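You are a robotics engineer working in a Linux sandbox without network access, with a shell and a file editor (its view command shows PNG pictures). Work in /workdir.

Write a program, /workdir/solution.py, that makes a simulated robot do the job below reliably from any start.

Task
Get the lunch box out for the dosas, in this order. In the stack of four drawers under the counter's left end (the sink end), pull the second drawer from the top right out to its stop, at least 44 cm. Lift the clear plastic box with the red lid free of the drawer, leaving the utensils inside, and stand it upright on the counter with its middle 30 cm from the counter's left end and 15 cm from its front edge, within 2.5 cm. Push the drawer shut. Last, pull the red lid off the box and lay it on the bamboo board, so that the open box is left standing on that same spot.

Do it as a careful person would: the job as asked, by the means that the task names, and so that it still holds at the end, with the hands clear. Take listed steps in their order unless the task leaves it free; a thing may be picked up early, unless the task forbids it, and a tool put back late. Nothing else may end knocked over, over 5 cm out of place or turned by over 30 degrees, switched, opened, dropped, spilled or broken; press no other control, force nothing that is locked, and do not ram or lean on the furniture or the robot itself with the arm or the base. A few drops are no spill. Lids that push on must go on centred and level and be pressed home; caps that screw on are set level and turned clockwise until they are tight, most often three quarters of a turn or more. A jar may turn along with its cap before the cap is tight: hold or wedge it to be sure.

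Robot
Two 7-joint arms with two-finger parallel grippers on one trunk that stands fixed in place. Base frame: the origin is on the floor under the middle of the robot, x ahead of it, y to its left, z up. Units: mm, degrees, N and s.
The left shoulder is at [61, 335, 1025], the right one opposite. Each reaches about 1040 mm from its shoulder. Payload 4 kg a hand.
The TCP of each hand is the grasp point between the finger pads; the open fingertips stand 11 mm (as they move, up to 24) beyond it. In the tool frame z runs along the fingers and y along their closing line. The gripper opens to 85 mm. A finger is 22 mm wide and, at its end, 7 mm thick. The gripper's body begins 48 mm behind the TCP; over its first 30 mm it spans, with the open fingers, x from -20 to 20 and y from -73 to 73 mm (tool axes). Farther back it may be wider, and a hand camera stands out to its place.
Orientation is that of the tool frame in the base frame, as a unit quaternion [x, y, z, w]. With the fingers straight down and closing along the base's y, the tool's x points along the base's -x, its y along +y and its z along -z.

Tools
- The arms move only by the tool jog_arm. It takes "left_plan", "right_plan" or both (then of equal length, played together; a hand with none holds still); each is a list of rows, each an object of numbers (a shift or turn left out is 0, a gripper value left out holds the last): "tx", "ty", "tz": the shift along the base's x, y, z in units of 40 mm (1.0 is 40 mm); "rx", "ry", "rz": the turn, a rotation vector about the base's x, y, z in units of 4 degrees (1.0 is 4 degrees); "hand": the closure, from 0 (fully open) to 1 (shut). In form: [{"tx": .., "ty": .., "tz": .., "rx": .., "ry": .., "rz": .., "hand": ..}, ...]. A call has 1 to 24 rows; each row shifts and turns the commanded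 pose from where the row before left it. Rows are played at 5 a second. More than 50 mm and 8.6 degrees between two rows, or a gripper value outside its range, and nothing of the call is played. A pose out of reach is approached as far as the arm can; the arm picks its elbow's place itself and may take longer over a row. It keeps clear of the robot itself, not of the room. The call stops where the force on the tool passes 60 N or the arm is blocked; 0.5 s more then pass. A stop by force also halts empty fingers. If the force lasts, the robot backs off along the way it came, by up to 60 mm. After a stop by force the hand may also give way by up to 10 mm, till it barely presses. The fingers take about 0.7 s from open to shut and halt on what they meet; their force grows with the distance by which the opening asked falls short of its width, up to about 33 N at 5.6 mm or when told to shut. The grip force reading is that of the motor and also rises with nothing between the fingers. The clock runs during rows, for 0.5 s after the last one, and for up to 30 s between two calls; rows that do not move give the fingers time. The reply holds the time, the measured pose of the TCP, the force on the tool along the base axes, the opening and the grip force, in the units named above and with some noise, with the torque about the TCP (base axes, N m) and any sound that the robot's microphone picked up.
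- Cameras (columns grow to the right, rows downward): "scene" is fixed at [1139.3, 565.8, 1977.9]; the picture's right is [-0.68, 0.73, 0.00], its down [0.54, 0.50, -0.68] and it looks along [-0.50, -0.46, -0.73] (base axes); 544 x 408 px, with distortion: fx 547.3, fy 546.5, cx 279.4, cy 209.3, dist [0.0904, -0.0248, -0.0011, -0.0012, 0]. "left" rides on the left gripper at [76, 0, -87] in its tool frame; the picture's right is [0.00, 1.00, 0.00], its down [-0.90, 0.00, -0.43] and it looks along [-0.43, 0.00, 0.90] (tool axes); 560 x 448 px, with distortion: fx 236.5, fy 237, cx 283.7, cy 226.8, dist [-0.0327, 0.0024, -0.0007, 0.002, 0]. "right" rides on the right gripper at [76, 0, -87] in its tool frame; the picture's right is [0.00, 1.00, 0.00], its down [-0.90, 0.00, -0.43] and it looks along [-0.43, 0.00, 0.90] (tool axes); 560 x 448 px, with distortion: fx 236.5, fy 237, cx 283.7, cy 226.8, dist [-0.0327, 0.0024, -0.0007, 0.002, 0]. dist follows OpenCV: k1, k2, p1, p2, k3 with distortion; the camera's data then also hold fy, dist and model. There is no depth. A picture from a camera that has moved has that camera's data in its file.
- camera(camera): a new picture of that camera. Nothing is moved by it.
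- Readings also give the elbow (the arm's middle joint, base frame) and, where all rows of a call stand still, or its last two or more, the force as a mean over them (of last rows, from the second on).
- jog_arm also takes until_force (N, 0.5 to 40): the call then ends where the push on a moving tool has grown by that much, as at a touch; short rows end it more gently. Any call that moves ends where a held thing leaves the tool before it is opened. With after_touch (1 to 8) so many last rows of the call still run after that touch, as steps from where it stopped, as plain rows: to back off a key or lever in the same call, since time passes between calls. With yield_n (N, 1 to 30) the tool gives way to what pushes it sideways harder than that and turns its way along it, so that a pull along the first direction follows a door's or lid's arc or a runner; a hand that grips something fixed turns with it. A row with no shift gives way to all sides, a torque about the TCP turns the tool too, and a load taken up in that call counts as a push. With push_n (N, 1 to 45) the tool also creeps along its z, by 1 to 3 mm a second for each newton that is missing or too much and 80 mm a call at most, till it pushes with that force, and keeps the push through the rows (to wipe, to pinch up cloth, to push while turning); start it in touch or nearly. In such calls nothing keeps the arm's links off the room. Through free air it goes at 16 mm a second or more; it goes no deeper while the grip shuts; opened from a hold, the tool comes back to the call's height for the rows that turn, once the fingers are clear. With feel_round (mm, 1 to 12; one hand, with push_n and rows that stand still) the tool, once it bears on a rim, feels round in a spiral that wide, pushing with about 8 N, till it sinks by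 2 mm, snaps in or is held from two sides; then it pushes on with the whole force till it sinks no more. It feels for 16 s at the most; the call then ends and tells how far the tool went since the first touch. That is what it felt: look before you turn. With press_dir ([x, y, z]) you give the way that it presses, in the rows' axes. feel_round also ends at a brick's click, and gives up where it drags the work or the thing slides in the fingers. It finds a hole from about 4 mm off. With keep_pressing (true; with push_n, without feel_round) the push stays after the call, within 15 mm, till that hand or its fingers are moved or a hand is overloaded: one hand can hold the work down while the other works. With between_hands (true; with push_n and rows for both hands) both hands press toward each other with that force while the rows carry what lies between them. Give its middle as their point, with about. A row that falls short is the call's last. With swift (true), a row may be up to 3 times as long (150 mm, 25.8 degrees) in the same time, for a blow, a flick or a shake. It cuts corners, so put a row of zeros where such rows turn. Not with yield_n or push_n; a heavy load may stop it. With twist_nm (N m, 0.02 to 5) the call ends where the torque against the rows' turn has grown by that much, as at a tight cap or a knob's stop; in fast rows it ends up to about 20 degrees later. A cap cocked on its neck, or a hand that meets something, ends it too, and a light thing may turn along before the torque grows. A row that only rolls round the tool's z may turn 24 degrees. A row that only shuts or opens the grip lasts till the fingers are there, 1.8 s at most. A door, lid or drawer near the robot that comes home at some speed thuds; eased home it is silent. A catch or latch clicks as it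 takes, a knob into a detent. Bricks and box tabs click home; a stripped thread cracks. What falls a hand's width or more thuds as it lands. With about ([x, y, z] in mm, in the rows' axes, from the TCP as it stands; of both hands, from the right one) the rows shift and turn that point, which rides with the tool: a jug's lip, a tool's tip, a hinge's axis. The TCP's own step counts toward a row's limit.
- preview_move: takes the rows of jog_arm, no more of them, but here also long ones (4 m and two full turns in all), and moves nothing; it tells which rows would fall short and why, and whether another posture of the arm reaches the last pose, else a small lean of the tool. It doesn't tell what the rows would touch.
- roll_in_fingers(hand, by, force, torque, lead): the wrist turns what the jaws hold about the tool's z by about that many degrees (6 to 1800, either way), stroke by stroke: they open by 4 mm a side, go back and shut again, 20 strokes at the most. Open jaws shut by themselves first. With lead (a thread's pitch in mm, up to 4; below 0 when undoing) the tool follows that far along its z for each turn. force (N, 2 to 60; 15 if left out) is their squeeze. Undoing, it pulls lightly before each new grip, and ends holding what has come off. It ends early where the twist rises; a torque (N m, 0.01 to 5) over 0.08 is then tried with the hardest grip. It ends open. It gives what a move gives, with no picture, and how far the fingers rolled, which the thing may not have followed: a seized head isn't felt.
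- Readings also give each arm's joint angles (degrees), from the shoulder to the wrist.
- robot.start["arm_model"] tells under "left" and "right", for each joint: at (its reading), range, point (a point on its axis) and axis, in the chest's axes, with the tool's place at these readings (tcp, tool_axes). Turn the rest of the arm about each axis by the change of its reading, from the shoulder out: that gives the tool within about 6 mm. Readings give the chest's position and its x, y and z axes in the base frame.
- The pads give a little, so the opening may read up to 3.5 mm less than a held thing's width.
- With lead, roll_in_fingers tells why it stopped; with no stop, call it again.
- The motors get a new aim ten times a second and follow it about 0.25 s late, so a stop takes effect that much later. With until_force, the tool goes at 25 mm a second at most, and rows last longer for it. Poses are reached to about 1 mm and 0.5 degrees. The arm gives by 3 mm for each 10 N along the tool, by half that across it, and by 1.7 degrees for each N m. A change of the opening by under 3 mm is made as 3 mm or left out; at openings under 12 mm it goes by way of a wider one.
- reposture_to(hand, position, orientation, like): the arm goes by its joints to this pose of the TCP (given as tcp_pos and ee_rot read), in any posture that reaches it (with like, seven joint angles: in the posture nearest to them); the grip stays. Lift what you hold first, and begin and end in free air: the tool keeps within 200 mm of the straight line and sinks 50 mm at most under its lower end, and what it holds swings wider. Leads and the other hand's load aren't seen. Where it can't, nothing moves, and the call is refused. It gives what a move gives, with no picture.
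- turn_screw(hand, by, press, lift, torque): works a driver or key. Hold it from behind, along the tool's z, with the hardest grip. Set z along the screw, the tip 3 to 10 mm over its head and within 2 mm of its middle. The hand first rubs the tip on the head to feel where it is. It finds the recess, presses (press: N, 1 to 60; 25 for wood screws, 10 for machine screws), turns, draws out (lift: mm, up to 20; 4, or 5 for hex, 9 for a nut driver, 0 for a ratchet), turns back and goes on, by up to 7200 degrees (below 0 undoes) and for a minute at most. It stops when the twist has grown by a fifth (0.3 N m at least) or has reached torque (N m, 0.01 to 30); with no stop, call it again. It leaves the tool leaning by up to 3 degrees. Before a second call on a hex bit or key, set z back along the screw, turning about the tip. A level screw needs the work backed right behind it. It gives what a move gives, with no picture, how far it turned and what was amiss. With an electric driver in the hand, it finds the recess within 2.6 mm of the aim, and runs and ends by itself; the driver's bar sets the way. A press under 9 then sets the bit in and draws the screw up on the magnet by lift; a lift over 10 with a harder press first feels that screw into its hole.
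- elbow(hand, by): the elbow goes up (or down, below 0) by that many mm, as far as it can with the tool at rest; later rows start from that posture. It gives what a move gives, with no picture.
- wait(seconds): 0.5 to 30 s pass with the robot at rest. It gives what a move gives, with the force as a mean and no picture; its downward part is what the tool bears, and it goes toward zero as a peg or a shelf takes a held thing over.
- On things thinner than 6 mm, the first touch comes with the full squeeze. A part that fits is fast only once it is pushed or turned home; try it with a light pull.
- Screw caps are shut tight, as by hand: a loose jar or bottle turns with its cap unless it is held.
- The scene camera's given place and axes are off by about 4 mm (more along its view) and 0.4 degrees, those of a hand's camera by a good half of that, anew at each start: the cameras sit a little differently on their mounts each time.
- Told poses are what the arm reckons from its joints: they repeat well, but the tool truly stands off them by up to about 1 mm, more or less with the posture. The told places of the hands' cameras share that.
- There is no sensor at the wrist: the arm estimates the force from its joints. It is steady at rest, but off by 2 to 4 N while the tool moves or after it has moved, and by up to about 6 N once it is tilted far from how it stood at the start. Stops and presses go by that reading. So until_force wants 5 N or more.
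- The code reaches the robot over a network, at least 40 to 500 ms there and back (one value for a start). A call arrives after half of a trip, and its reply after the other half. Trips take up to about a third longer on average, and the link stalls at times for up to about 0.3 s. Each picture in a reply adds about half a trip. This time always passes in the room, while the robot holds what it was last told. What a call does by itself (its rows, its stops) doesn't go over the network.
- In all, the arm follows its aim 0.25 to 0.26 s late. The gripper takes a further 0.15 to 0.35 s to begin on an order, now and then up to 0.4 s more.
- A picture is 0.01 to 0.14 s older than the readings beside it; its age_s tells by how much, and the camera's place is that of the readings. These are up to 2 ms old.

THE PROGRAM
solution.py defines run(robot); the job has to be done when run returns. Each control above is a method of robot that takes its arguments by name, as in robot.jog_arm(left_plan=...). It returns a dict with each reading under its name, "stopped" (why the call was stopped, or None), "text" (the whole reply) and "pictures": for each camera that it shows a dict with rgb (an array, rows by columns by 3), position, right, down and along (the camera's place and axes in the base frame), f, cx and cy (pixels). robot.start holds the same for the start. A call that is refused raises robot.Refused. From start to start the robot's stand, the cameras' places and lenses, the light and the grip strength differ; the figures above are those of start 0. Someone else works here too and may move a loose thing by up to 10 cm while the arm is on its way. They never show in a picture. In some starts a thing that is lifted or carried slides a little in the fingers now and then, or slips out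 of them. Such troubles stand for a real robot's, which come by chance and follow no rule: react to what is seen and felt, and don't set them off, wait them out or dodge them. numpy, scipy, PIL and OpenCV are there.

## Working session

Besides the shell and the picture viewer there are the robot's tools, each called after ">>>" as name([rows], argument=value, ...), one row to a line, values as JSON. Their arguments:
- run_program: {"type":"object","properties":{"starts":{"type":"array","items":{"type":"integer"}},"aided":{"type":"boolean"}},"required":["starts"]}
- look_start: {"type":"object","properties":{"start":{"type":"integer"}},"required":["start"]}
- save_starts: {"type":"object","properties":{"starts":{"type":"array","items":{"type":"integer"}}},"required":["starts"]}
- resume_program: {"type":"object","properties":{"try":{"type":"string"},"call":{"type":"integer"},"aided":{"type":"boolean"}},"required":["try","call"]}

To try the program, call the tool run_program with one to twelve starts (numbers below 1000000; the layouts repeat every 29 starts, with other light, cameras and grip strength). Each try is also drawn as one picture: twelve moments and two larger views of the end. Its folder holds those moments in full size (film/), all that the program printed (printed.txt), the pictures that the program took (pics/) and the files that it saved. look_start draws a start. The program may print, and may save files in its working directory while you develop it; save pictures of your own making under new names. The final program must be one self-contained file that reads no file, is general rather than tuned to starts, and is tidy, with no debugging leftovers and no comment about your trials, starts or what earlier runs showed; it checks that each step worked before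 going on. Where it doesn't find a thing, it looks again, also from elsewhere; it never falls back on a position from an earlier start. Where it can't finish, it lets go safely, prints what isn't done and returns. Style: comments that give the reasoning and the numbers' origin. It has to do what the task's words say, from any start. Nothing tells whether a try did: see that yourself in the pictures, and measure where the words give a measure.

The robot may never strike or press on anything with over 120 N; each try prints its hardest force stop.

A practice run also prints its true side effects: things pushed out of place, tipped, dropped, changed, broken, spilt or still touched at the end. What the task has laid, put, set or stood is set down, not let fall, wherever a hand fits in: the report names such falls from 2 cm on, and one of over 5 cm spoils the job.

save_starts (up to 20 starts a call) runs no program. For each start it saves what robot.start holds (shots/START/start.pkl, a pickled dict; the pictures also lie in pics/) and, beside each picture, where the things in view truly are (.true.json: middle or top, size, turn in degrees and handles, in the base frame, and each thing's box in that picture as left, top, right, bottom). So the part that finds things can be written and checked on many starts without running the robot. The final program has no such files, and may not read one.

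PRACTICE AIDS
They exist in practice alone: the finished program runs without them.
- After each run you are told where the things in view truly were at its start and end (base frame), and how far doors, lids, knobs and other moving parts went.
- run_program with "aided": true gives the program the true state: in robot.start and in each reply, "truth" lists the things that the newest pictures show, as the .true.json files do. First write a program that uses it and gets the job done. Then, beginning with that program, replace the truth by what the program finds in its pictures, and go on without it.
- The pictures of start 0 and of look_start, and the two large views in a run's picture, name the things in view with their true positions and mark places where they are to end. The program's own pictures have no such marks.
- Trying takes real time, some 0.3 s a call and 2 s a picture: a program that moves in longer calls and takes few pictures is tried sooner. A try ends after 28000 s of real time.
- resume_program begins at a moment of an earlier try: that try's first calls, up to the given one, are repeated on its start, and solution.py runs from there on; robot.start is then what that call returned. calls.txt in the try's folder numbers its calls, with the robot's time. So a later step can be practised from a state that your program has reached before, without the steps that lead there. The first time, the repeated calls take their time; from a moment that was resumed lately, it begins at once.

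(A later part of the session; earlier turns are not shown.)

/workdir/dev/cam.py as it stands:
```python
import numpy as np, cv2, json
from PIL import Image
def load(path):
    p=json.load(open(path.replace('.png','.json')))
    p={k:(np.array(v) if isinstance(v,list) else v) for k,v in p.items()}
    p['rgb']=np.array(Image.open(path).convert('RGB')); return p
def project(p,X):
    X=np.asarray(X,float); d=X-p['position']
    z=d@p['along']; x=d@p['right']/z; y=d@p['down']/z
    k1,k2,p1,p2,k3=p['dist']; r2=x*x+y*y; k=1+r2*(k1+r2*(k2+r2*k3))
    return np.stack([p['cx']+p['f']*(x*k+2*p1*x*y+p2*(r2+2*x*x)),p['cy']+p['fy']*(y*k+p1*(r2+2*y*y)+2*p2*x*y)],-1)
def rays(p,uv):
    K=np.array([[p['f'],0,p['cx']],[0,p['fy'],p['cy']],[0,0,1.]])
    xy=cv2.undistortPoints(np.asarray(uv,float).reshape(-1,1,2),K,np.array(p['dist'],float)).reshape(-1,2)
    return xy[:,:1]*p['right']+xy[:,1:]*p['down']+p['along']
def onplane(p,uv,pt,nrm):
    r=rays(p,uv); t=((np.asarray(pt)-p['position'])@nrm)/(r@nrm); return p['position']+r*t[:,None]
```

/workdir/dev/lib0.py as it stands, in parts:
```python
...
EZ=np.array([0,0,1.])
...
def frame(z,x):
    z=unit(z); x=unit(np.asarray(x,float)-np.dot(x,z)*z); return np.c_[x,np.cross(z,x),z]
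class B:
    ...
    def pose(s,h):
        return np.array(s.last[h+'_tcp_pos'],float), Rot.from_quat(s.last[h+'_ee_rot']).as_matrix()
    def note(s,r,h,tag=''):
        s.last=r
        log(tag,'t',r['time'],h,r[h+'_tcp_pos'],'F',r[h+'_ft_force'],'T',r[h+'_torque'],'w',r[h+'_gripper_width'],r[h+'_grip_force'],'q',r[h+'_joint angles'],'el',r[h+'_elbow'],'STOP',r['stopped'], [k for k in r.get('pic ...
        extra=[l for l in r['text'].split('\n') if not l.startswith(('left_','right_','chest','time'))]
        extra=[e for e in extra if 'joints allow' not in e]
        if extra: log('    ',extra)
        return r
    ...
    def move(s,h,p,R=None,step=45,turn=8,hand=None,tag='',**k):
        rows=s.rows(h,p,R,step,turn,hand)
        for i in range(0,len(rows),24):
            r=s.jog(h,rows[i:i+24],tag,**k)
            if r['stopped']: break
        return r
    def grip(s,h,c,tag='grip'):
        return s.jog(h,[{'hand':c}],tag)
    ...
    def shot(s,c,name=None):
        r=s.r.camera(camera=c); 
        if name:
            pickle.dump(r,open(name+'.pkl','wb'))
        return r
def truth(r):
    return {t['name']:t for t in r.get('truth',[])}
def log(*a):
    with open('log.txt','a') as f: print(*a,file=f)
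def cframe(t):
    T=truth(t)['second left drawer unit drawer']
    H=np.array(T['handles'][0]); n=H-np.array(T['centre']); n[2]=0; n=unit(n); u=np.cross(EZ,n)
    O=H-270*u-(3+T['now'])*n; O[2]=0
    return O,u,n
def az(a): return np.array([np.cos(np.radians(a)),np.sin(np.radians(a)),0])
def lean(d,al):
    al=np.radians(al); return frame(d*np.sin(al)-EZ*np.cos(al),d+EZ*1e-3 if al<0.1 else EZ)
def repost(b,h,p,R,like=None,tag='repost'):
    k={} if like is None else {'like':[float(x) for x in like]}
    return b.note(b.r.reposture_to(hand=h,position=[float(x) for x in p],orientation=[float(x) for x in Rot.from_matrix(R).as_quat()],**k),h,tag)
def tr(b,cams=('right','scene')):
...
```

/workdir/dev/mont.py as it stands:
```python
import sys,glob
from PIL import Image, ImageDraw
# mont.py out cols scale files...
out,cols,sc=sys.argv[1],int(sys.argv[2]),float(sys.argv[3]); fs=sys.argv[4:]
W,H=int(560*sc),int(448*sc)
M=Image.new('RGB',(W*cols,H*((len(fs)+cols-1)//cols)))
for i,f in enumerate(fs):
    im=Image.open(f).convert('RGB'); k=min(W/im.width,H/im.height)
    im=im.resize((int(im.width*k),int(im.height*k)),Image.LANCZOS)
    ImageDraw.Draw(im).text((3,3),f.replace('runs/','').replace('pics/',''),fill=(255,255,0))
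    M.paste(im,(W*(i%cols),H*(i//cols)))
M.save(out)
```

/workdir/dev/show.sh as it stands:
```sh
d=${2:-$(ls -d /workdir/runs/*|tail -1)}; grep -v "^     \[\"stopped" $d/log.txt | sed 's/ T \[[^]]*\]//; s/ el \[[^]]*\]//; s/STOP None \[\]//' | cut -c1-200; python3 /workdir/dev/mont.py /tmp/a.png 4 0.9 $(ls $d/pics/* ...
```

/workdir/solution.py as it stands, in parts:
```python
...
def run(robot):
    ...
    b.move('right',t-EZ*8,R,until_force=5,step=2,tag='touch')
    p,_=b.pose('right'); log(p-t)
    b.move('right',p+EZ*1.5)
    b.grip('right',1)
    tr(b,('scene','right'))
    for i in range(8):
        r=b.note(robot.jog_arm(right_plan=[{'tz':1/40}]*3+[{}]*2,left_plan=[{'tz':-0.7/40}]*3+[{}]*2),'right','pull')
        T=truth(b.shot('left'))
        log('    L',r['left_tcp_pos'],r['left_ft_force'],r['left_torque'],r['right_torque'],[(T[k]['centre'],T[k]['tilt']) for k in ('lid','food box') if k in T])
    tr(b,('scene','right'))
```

```bash
cd /workdir; bash dev/show.sh | sed '/^pull/s/ q \[.*//'; d=$(ls -d runs/*|tail -1); python3 dev/mont.py /tmp/a.png 3 1 $(ls $d/pics/*.png | tail -16 | sed -n '4,6p;14,16p')
```

```text
 t 108.5 right [654.5, -263.7, 1089.3] F [0.4, 0.9, -0.2] w 33.6 0.0 q [5.2, 25.6, -9.9, 70.0, 15.8, 65.7, -32.4] 
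repost t 117.2 left [661.8, -118.0, 993.0] F [-0.2, 0.1, -2.6] w 0.0 21.2 q [66.5, 47.3, 26.5, 99.5, -44.9, -36.3, 9.6] 
 t 118.8 left [696.9, -127.7, 929.2] F [0.1, -1.3, -3.0] w 84.8 0.0 q [61.9, 56.5, 24.0, 93.1, -41.7, -38.3, 5.1] 
 t 119.8 left [709.3, -131.5, 924.1] F [-15.4, 7.1, 4.5] w 84.8 0.0 q [60.4, 57.1, 23.9, 90.4, -41.1, -35.2, 6.0] 
in t 121.0 left [710.5, -132.1, 923.1] F [0.0, 0.9, -2.3] w 84.8 0.0 q [59.8, 56.7, 23.6, 90.4, -39.8, -34.3, 5.9] STOP stopped in row 2 (left hand): the force on the tool changed by as much as was as
    lid [811.0, -158.0, 959.0] 165.0 0
    food box [811.0, -158.0, 930.0] 165.0 0
grip t 123.7 left [709.8, -132.1, 923.2] F [-0.1, 0.4, -2.2] w 0.0 30.6 q [60.1, 56.7, 23.8, 90.4, -40.5, -34.2, 6.1] 
    lid [811.0, -158.0, 959.0] 165.0 0
    food box [811.0, -158.0, 930.0] 165.0 0
 t 126.1 right [777.2, -194.3, 1049.7] F [-0.6, 0.7, 0.7] w 33.6 0.0 q [13.1, 49.0, -7.3, 34.7, 17.3, 78.0, -32.9] 
 t 127.3 right [777.0, -192.9, 999.3] F [1.2, 0.6, 1.4] w 33.6 0.0 q [12.9, 48.1, -6.7, 46.2, 17.9, 67.2, -35.9] 
touch t 129.9 right [776.7, -193.8, 989.3] F [1.2, 0.9, 0.2] w 34.0 0.1 q [12.6, 48.4, -6.8, 47.2, 17.6, 66.0, -35.9] STOP stopped in row 9 (right hand): the force on the tool changed by as much as wa
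[-0.37084324 -0.3744144   0.39050689]
 t 130.8 right [776.4, -193.8, 990.0] F [0.8, 0.5, -0.1] w 33.6 0.1 q [12.8, 48.7, -6.7, 46.3, 17.7, 67.1, -35.7] 
grip t 132.4 right [776.6, -193.4, 990.8] F [-0.3, 0.1, 0.8] w 12.0 37.4 q [12.8, 48.7, -6.7, 46.2, 17.6, 67.2, -35.6] 
    lid [811.0, -158.0, 959.0] 165.0 0
    food box [811.0, -158.0, 930.0] 165.0 0
pull t 135.1 right [776.9, -193.3, 992.7] F [-0.6, -0.2, -1.9] w 12.0 37.5
    L [709.2, -132.2, 921.4] [-0.9, -0.1, -1.8] [-0.01, -0.43, 0.33] [-0.13, -0.12, -0.06] [([811.0, -158.0, 961.0], 0), ([811.0, -158.0, 932.0], 0)]
pull t 137.4 right [776.7, -193.3, 995.9] F [0.0, 0.1, -2.0] w 12.0 37.9
    L [709.3, -132.3, 920.7] [-1.8, 0.9, 0.5] [0.05, -0.14, 0.21] [-0.1, -0.09, -0.02] [([811.0, -158.0, 965.0], 0), ([811.0, -158.0, 936.0], 0)]
pull t 139.6 right [776.4, -193.4, 999.8] F [0.4, 0.7, -1.9] w 12.0 37.9
    L [708.9, -132.2, 918.6] [-3.0, 2.4, 1.5] [0.04, -0.03, 0.1] [-0.21, -0.03, -0.09] [([811.0, -158.0, 968.0], 0), ([811.0, -158.0, 939.0], 0)]
pull t 141.8 right [777.3, -193.0, 1002.0] F [0.6, 0.2, -1.0] w 12.0 37.6
    L [708.7, -131.7, 917.3] [-4.1, 3.3, 2.3] [-0.06, -0.2, -0.03] [-0.16, 0.05, 0.13] [([812.0, -158.0, 970.0], 0), ([812.0, -158.0, 941.0], 0)]
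pull t 144.0 right [776.7, -193.1, 1005.4] F [1.1, 0.2, -1.8] w 12.0 38.2
    L [708.7, -131.7, 917.3] [-4.4, 3.4, 3.8] [-0.02, -0.14, -0.02] [-0.16, 0.13, -0.12] [([811.0, -158.0, 974.0], 0), ([811.0, -158.0, 944.0], 0)]
pull t 146.2 right [776.8, -193.9, 1008.2] F [0.8, 0.4, -1.5] w 12.0 37.9
    L [708.7, -131.6, 917.2] [-5.3, 3.9, 5.9] [-0.01, -0.11, 0.0] [-0.14, 0.17, -0.04] [([811.0, -158.0, 976.0], 0), ([811.0, -158.0, 947.0], 0)]
pull t 148.4 right [776.8, -193.6, 1011.5] F [-0.6, -0.3, -1.4] w 12.0 38.1
    L [708.6, -131.6, 917.2] [-6.0, 4.7, 8.0] [-0.02, -0.06, -0.09] [-0.06, -0.14, 0.13] [([811.0, -158.0, 980.0], 0), ([811.0, -158.0, 951.0], 0)]
pull t 150.7 right [777.0, -193.5, 1014.8] F [-0.3, 0.0, -1.7] w 12.0 38.0
    L [708.6, -131.6, 917.2] [-7.1, 5.0, 10.4] [0.02, -0.03, -0.06] [0.02, -0.08, -0.15] [([811.0, -158.0, 983.0], 0), ([811.0, -158.0, 954.0], 0)]
    lid [811.0, -158.0, 983.0] 165.0 0
    food box [811.0, -158.0, 954.0] 165.0 0
```

View /tmp/a.png

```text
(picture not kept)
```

```bash
cd /workdir
cat dev/lib0.py > solution.py; cat >> solution.py <<'E'
def run(robot):
    b=B(robot)
    b.last=robot.wait(seconds=0.5)
    G=np.array([811,-158,0.]); d=az(-15); side=np.cross(d,EZ)
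    AL=22; R=lean(d,AL)
    t=G+side*43-d*25+EZ*963-R[:,2]*23.5+R[:,0]*11
    b.move('right',t+EZ*100-d*100+side*100,R)
    RL=lean(d,68); h=G-d*55+EZ*921
    repost(b,'left',h-RL[:,2]*120+EZ*40,RL,like=[60,58,28,80,-48,-21,12])
    b.move('left',h-d*70+EZ*8,RL,hand=0)
    b.move('left',h-d*50,RL,step=10,until_force=6,tag='in')
    b.move('left',h,RL,step=5,until_force=6,tag='in')
    for s in (33,36,39,42,45):
        b.move('left',h+d*(s-30),RL,step=5,until_force=6,tag='s=%d'%s)
        T=tr(b,('left',))
        c=np.array(T['lid']['centre']); c[2]=0
        if np.linalg.norm(c-G)>1.5: break
    G=c
    b.move('left',G-d*(85-s+4+np.linalg.norm(c-[811,-158,0]))+EZ*921,RL)
    b.grip('left',1)
    tr(b,('scene','left'))
    t=G+side*43-d*25+EZ*963-R[:,2]*23.5+R[:,0]*11
    b.move('right',t+EZ*60,R)
    b.move('right',t+EZ*10,R)
    b.move('right',t-EZ*8,R,until_force=5,step=2,tag='touch')
    p,_=b.pose('right'); log(p-t)
    b.move('right',p+EZ*1.5)
    b.grip('right',1)
    tr(b,('scene','right'))
    for i in range(8):
        r=b.note(robot.jog_arm(right_plan=[{'tz':1/40}]*3+[{}]*2,left_plan=[{'tz':-0.7/40}]*3+[{}]*2),'right','pull')
        T=truth(b.shot('left'))
        log('    L',r['left_tcp_pos'],r['left_ft_force'],r['left_torque'],r['right_torque'],[(T[k]['centre'],T[k]['tilt']) for k in ('lid','food box') if k in T])
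    tr(b,('scene','right'))
E
```

```text
(no output)
```

>>> resume_program(try="runs/008_start19", call=63, aided=true)

```text
start 19: the program ran to its end; ended at 161 s after 43 calls; force stops 0; side effects: tiffin box is still touched; tiffin box/cap is still touched; picture: runs/011_start19/film.png
truly, at the start (base frame, mm): second left drawer unit drawer middle [892.0, -211.0, 636.0], slid to 0.0 (shut 0.0, open 475.0); counter front strip top [244.0, -586.0, 900.0], turned -141.0 degrees
truly, at the end (base frame, mm): second left drawer unit drawer middle [595.0, 159.0, 636.0], slid to 475.0 (shut 0.0, open 475.0); food box middle [816.0, -159.0, 931.0], turned 165.0 degrees; counter front strip top [244.0, -586.0, 900.0], turned -141.0 degrees; lid middle [813.0, -158.0, 983.0], turned 166.0 degrees; top left drawer unit drawer middle [892.0, -211.0, 780.0], slid to 0.0 (shut 0.0, open 475.0); water jug middle [894.0, -373.0, 972.0], turned 59.0 degrees; kitchen scale tare button middle [989.0, -212.0, 919.0], slid to -0.0 (shut 0.0, open 2.0); kitchen scale middle [1085.0, -245.0, 909.0], turned -141.0 degrees; flour tin lid middle [1005.0, -521.0, 1006.0], turned -141.0 degrees; flour tin middle [1005.0, -521.0, 950.0], turned -141.0 degrees; silicone spatula middle [501.0, 52.0, 623.0], turned -51.0 degrees; flour scoop middle [662.0, 155.0, 637.0], turned -147.0 degrees
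truly, parts that move: second left drawer unit drawer slides from 0 (shut) to 475 (open) mm: 0 at the start, 0 to 475 on the way, 475 at the end; kitchen scale tare button slides from 0 (shut) to 2 (open) mm: -0 at the start, -0 to -0 on the way, -0 at the end; top left drawer unit drawer slides from 0 (shut) to 475 (open) mm: 0 at the start, 0 to 0 on the way, 0 at the end; blender speed dial turns from 0 (shut) to 120 (open) degrees: 0 at the start, 0 to 0 on the way, 0 at the end
```

```bash
cd /workdir; bash dev/show.sh | sed 's/ q \[.*//'; d=$(ls -d runs/*|tail -1); python3 dev/mont.py /tmp/a.png 3 1 $(ls $d/pics/*.png | tail -16 | sed -n '4,6p;14,16p')
```

```text
 t 108.7 right [654.2, -264.5, 1089.7] F [-0.3, 1.1, 1.1] w 33.6 0.0
repost t 117.3 left [651.0, -115.0, 1005.8] F [0.3, 0.2, -1.3] w 0.0 21.2
 t 119.0 left [690.3, -125.1, 928.2] F [0.0, -0.9, -1.4] w 84.8 0.0
in t 120.7 left [709.3, -131.4, 921.5] F [-0.3, -1.1, -1.2] w 84.8 0.0
in t 123.7 left [757.0, -143.1, 921.3] F [-0.6, -1.5, -2.3] w 84.8 0.1
s=33 t 124.7 left [761.0, -144.5, 920.9] F [0.1, -0.7, -2.6] w 84.8 0.0
    lid [811.0, -158.0, 959.0] 165.0 0
    food box [811.0, -158.0, 930.0] 165.0 0
s=36 t 126.1 left [763.5, -146.4, 922.1] F [-0.3, 0.6, -1.8] w 84.8 0.0
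    lid [811.0, -158.0, 959.0] 165.0 0
    food box [811.0, -158.0, 930.0] 165.0 0
s=39 t 127.7 left [766.8, -145.0, 920.2] F [1.2, -0.2, -2.1] w 84.8 0.0
    lid [811.0, -158.0, 959.0] 165.0 0
    food box [811.0, -158.0, 930.0] 165.0 0
s=42 t 129.0 left [769.8, -147.1, 920.8] F [1.8, -0.7, -3.2] w 84.8 0.0
    lid [814.0, -159.0, 959.0] 165.0 0
    food box [814.0, -159.0, 930.0] 165.0 0
 t 130.6 left [765.8, -145.6, 921.5] F [0.5, -0.6, -3.8] w 84.8 0.1
grip t 132.5 left [765.6, -145.8, 921.7] F [-0.1, -1.5, -2.6] w 77.6 37.6
    lid [814.0, -159.0, 959.0] 165.0 0
    food box [814.0, -159.0, 930.0] 165.0 0
 t 134.9 right [780.6, -194.5, 1049.5] F [0.0, 0.2, -1.2] w 33.6 0.0
 t 136.2 right [780.0, -195.0, 998.4] F [-0.5, -0.1, 1.6] w 33.6 0.1
touch t 138.8 right [779.8, -194.2, 989.6] F [-1.1, 0.2, 1.5] w 33.6 0.0
[-0.27084324  0.2255856   0.69050689]
 t 139.8 right [779.6, -194.0, 990.3] F [-0.6, 0.8, 0.3] w 33.6 0.0
grip t 141.4 right [779.8, -194.5, 990.7] F [-1.2, 0.3, 1.5] w 12.0 37.3
    lid [814.0, -158.0, 959.0] 165.0 0
    food box [814.0, -158.0, 930.0] 165.0 0
pull t 144.1 right [779.9, -194.7, 991.3] F [0.4, 0.0, -3.8] w 12.0 37.6
    L [765.6, -145.9, 921.9] [1.1, -0.5, 0.3] [-0.19, -0.22, 0.13] [-0.29, -0.04, -0.13] [([814.0, -159.0, 960.0], 0), ([814.0, -159.0, 931.0], 0)]
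pull t 146.3 right [780.2, -194.4, 994.0] F [2.2, -2.0, -8.6] w 12.0 38.6
    L [766.6, -146.2, 923.8] [-0.9, 1.2, 2.9] [-0.34, -0.48, -0.05] [-0.21, -0.21, 0.02] [([814.0, -159.0, 963.0], 1), ([815.0, -159.0, 933.0], 1)]
pull t 148.5 right [780.6, -194.9, 995.0] F [1.7, -2.5, -10.3] w 12.0 37.9
    L [767.0, -147.0, 924.4] [-0.7, 2.0, 6.1] [-0.43, -0.37, -0.05] [-0.27, -0.04, -0.03] [([815.0, -159.0, 964.0], 2), ([815.0, -160.0, 934.0], 2)]
pull t 150.8 right [780.3, -194.5, 996.6] F [1.7, -1.8, -12.7] w 12.0 37.8
    L [767.3, -147.2, 924.9] [-0.5, 1.9, 8.1] [-0.62, -0.4, -0.04] [-0.21, -0.11, -0.12] [([815.0, -159.0, 965.0], 3), ([815.0, -160.0, 936.0], 3)]
pull t 153.1 right [779.5, -194.1, 1005.8] F [0.6, 0.7, -0.7] w 12.0 37.5
     ['heard: pop']
    L [767.3, -146.1, 920.8] [-0.1, 0.3, 6.2] [-0.47, -0.32, 0.16] [-0.12, 0.02, -0.08] [([814.0, -158.0, 974.0], 4), ([816.0, -159.0, 931.0], 0)]
pull t 155.3 right [779.1, -193.9, 1008.9] F [0.8, 0.6, -2.3] w 12.0 38.0
    L [767.2, -146.2, 920.8] [-0.7, 0.1, 8.4] [-0.22, -0.26, 0.19] [-0.15, -0.03, -0.08] [([813.0, -158.0, 978.0], 4), ([816.0, -159.0, 931.0], 0)]
pull t 157.6 right [779.5, -193.7, 1011.2] F [-0.8, 1.2, -2.0] w 12.0 38.4
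    L [767.2, -146.2, 920.8] [-0.4, -0.5, 10.3] [-0.1, -0.47, 0.15] [-0.27, -0.11, 0.17] [([814.0, -158.0, 980.0], 4), ([816.0, -159.0, 931.0], 0)]
pull t 159.8 right [778.8, -193.7, 1014.7] F [-0.2, 1.5, -1.1] w 12.0 38.8
    L [767.3, -146.4, 920.8] [-1.9, 1.5, 11.0] [-0.35, -0.39, -0.02] [-0.2, 0.05, -0.22] [([813.0, -158.0, 984.0], 4), ([816.0, -159.0, 931.0], 0)]
    lid [813.0, -158.0, 983.0] 166.0 4
    food box [816.0, -159.0, 931.0] 165.0 0
```

View /tmp/a.png

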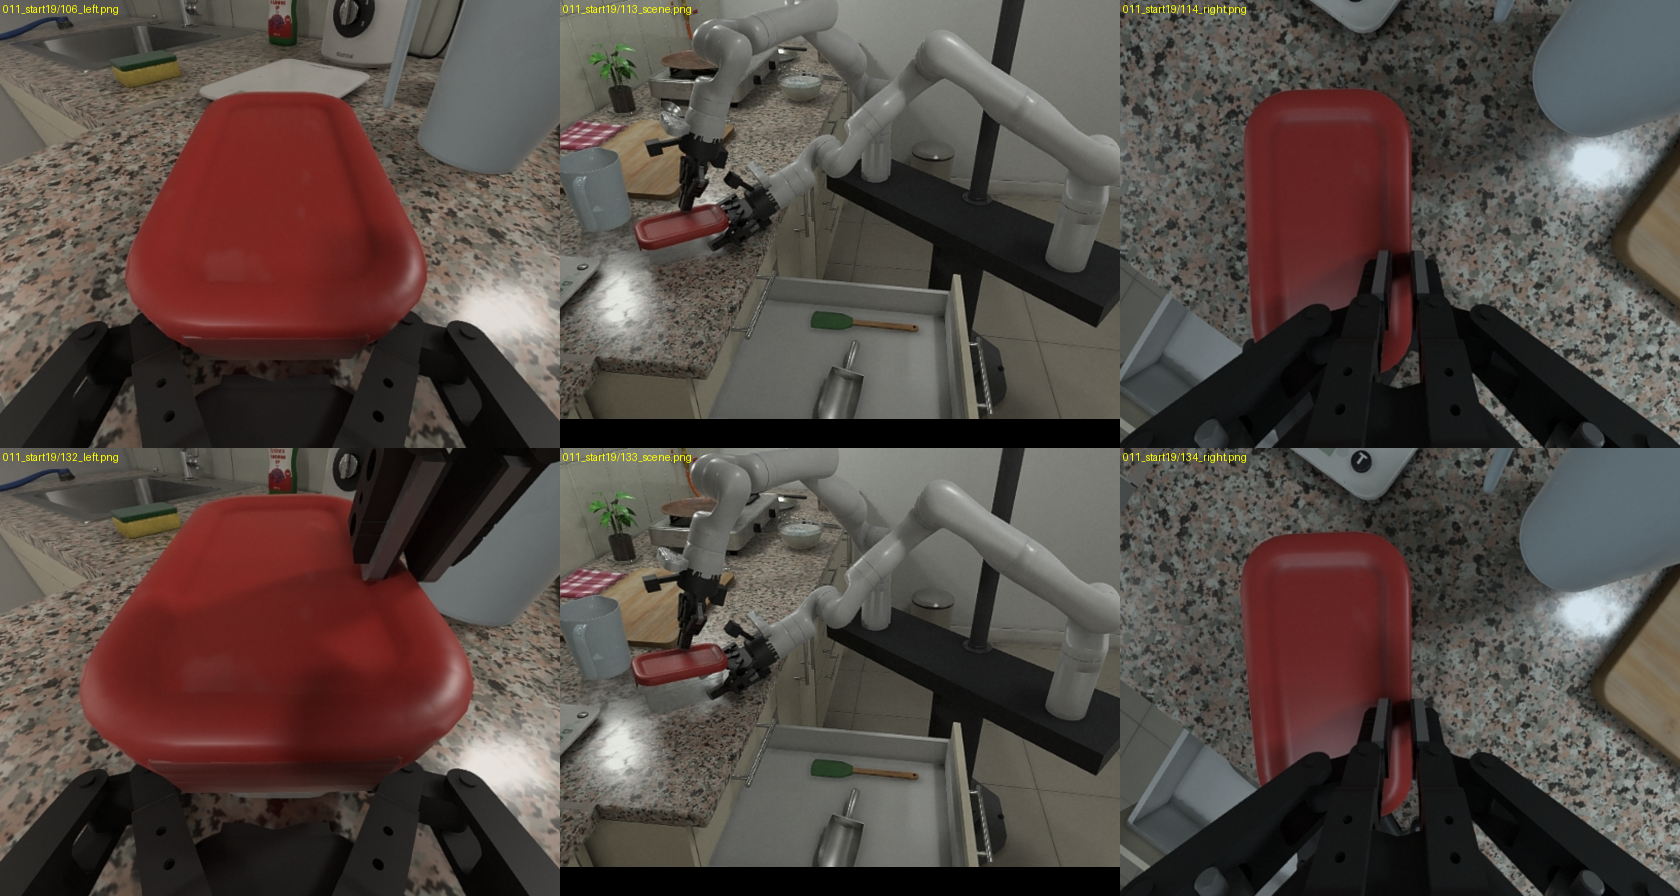

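```bash
cd /workdir
cat dev/lib0.py > solution.py; cat >> solution.py <<'E'
def run(robot):
    b=B(robot)
    O,u,n=cframe(robot.start)
    H=O+270*u+3*n+653*EZ
    repost(b,'left',[480,400,1000],lean(az(-30),45),like=[10,45,-20,100,0,20,-20])
    for th,ps,sg in [(35,20,-1),(45,0,-1),(45,25,-1),(40,30,1),(40,30,-1)]:
        z0=-n*np.cos(np.radians(th))-EZ*np.sin(np.radians(th))
        z=z0*np.cos(np.radians(ps))+u*np.sin(np.radians(ps))
        R=frame(z,sg*u)
        try:
            repost(b,'left',H+n*200+EZ*30,R,like=[-40,80,-50,120,20,-20,-30 if sg<0 else 150],tag=str((th,ps,sg)))
        except robot.Refused as e:
            log('refused',e); continue
        rows=b.rows('left',H-z0*8)
        rows+=[dict(zip(('tx','ty','tz'),map(float,n*41/40)))]*12
        log('   ',robot.preview_move(left_plan=rows)['text'][:300])
E
```

```text
(no output)
```

>>> run_program(starts=[4,27,19], aided=true)

```text
start 4: the program ran to its end; ended at 42 s after 11 calls; force stops 0; side effects: none; picture: runs/012_start4/film.png
truly, at the start (base frame, mm): second left drawer unit drawer middle [838.0, -12.0, 636.0], slid to 0.0 (shut 0.0, open 475.0); counter front strip top [293.0, -526.0, 900.0], turned -128.0 degrees; water jug middle [876.0, -170.0, 972.0], turned 72.0 degrees
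truly, at the end (base frame, mm): second left drawer unit drawer middle [838.0, -12.0, 636.0], slid to 0.0 (shut 0.0, open 475.0); counter front strip top [293.0, -526.0, 900.0], turned -128.0 degrees; water jug middle [876.0, -170.0, 972.0], turned 72.0 degrees
truly, parts that move: second left drawer unit drawer slides from 0 (shut) to 475 (open) mm: 0 at the start, 0 to 0 on the way, 0 at the end

start 27: the program ran to its end; ended at 43 s after 11 calls; force stops 0; side effects: none; picture: runs/012_start27/film.png
truly, at the start (base frame, mm): second left drawer unit drawer middle [855.0, -143.0, 636.0], slid to 0.0 (shut 0.0, open 475.0); counter front strip top [300.0, -646.0, 900.0], turned -129.0 degrees
truly, at the end (base frame, mm): second left drawer unit drawer middle [855.0, -143.0, 636.0], slid to 0.0 (shut 0.0, open 475.0); counter front strip top [300.0, -646.0, 900.0], turned -129.0 degrees
truly, parts that move: second left drawer unit drawer slides from 0 (shut) to 475 (open) mm: 0 at the start, 0 to 0 on the way, 0 at the end

start 19: the program ran to its end; ended at 41 s after 11 calls; force stops 0; side effects: none; picture: runs/012_start19/film.png
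truly, at the start (base frame, mm): second left drawer unit drawer middle [892.0, -211.0, 636.0], slid to 0.0 (shut 0.0, open 475.0); counter front strip top [244.0, -586.0, 900.0], turned -141.0 degrees
truly, at the end (base frame, mm): second left drawer unit drawer middle [892.0, -211.0, 636.0], slid to 0.0 (shut 0.0, open 475.0); counter front strip top [244.0, -586.0, 900.0], turned -141.0 degrees
truly, parts that move: second left drawer unit drawer slides from 0 (shut) to 475 (open) mm: 0 at the start, 0 to 0 on the way, 0 at the end
```

```bash
cd /workdir; for d in $(ls -d runs/*|tail -3); do echo $d; sed 's/ F \[.* q / q /; s/STOP None \[\]//' $d/log.txt | cut -c1-260; done
```

```text
runs/012_start19
repost t 8.1 left [479.4, 399.9, 1000.0] q [82.5, -55.4, 75.4, 126.9, 54.9, 35.0, -1.1] el [25.0, 671.0, 1269.0] 
(35, 20, -1) t 15.5 left [612.4, 135.5, 682.8] q [-37.4, 89.9, -53.6, 90.0, -5.0, 19.0, 4.4] el [388.9, 591.9, 1030.1] 
    every row is in reach
(45, 0, -1) t 18.7 left [613.0, 135.2, 683.5] q [-25.1, 75.0, -42.3, 108.1, 3.0, -16.9, -23.0] el [424.1, 508.1, 1138.1] 
    every row is in reach
(45, 25, -1) t 22.3 left [612.4, 135.6, 682.9] q [-31.0, 84.3, -50.0, 83.1, 1.7, 29.8, -12.6] el [414.9, 552.1, 1071.9] 
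    every row is in reach
(40, 30, 1) t 31.8 left [611.6, 135.7, 682.8] q [-37.4, 99.2, -70.0, 77.0, 32.1, 42.4, 152.1] el [385.1, 590.0, 963.0] 
    every row is in reach
(40, 30, -1) t 40.8 left [611.9, 135.8, 683.2] q [-31.8, 88.3, -50.8, 77.3, -3.0, 38.4, -3.2] el [413.1, 557.9, 1042.0] 
    every row is in reach
runs/012_start27
repost t 8.2 left [479.9, 399.8, 999.4] q [82.8, -55.7, 75.3, 126.8, 55.3, 35.4, -1.6] el [26.9, 672.1, 1267.0] 
(35, 20, -1) t 15.8 left [509.7, 138.7, 682.8] q [-44.4, 90.5, -48.5, 118.8, 27.5, -15.8, -28.1] el [354.8, 630.2, 1025.8] 
    every row is in reach
(45, 0, -1) t 19.1 left [509.9, 138.8, 682.9] q [-18.3, 75.6, -36.3, 131.7, 1.5, -52.8, -34.9] el [443.9, 464.1, 1132.7] 
    left hand would fall short: row 13, 14, 15, 16, 17 (row 13: joint 4 at its end (1 is at the shoulder); short by 9.0 mm and 0.0 degrees; no clear posture reaches the last pose from here; it does with the tool turned by [-8.0, 7.0, -11.0] degrees about the b
(45, 25, -1) t 23.2 left [510.6, 138.5, 683.1] q [-39.8, 83.5, -49.4, 113.5, 5.0, -2.4, -18.5] el [375.9, 603.2, 1077.0] 
    every row is in reach
(40, 30, 1) t 32.8 left [510.2, 138.2, 683.2] q [-45.9, 91.8, -55.2, 109.2, 34.3, 7.1, 142.1] el [347.1, 638.1, 1017.0] 
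    every row is in reach
(40, 30, -1) t 42.2 left [510.0, 138.5, 682.8] q [-44.7, 90.0, -52.5, 109.0, 3.3, 6.4, -7.9] el [353.9, 630.9, 1030.1] 
    every row is in reach
runs/012_start4
repost t 8.4 left [480.1, 400.1, 1000.4] q [82.7, -55.5, 75.1, 126.7, 55.2, 35.6, -1.4] el [27.0, 672.0, 1268.0] 
(35, 20, -1) t 16.1 left [486.3, 261.8, 682.7] q [-66.2, 91.7, -50.8, 117.6, 16.8, 2.5, -6.0] el [223.1, 718.1, 1017.0] 
    every row is in reach
(45, 0, -1) t 19.7 left [485.6, 261.8, 682.7] q [-45.9, 78.9, -38.7, 135.6, 8.8, -42.3, -18.4] el [341.9, 631.0, 1110.1] 
    left hand would fall short: row 17 (row 17: the arm would meet the robot's body; short by 27.0 mm and 0.0 degrees; no clear posture reaches the last pose from here; it does with the tool turned by [9.0, 12.0, 0.0] degrees about the base axes)
(45, 25, -1) t 23.8 left [486.0, 262.1, 683.4] q [-57.1, 81.7, -46.8, 112.9, -0.5, 11.6, -2.2] el [279.9, 683.0, 1090.0] 
    every row is in reach
(40, 30, 1) t 32.9 left [486.2, 261.3, 682.6] q [-65.6, 95.0, -59.2, 107.7, 37.7, 24.4, 149.4] el [226.0, 716.1, 994.0] 
    every row is in reach
(40, 30, -1) t 41.3 left [486.0, 262.0, 683.1] q [-58.8, 85.2, -46.3, 107.7, -7.7, 20.9, 10.1] el [271.1, 692.0, 1064.9] 
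    every row is in reach
```

```bash
cd /workdir
cat > /tmp/t.py <<'E'
import sys,pickle; sys.path.insert(0,'dev')
from cam import *
from scipy.spatial.transform import Rotation as Rot
tiles=[]
for s in range(0,24):
    d=pickle.load(open(f'shots/{s}/start.pkl','rb'))
    h='left'; p=d['pictures'][h]; R=Rot.from_quat(d[h+'_ee_rot']).as_matrix(); t=np.array(d[h+'_tcp_pos'])
    pts=np.array([[11,42.5,11],[11,-42.5,11],[-11,42.5,11],[-11,-42.5,11],[11,42.5,-26],[11,-42.5,-26],[0,0,-48]])@R.T+t
    uv=project(p,pts)
    if s<10: print(s,((p['position']-t)@R).round(1),p['f'],p['cx'],p['cy'],uv[:2].round(1).ravel())
    if s<8:
        im=cv2.resize(np.clip(p['rgb'][240:400,130:440]*1.8,0,255).astype(np.uint8),None,fx=3,fy=3,interpolation=cv2.INTER_CUBIC)
        for q in uv: cv2.circle(im,tuple(((q-[130,240]+.5)*3).astype(int)),2,(255,0,0),-1)
        tiles.append(im)
Image.fromarray(np.vstack([np.hstack(tiles[i:i+2]) for i in range(0,6,2)])).save('/tmp/a.png')
E
python3 /tmp/t.py
```

```text
0 [ 76.5  -0.3 -88.2] 236.5 283.7 226.8 [369.  259.5 199.2 259.3]
1 [ 76.3  -0.4 -88.3] 236.5 283.7 226.8 [369.7 259.9 199.8 259.7]
2 [ 76.3  -0.1 -88.1] 236.5 283.7 226.8 [369.3 259.3 199.2 259.2]
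3 [ 76.5  -0.5 -88.2] 236.5 283.7 226.8 [369.7 259.7 199.8 259.5]
4 [ 76.7  -0.5 -88.6] 236.5 283.7 226.8 [369.6 259.1 200.4 259.3]
5 [ 76.5  -0.1 -88.3] 236.5 283.7 226.8 [369.2 259.5 199.4 259.5]
6 [ 76.5  -0.2 -88.2] 236.5 283.7 226.8 [369.6 259.8 199.7 259.8]
7 [ 76.7  -0.5 -88.4] 236.5 283.7 226.8 [369.9 259.7 200.3 259.9]
8 [ 76.4  -0.  -88.3] 236.5 283.7 226.8 [369.3 259.5 199.5 259.3]
9 [ 76.6  -0.3 -88. ] 236.5 283.7 226.8 [369.1 260.4 199.  260. ]
```

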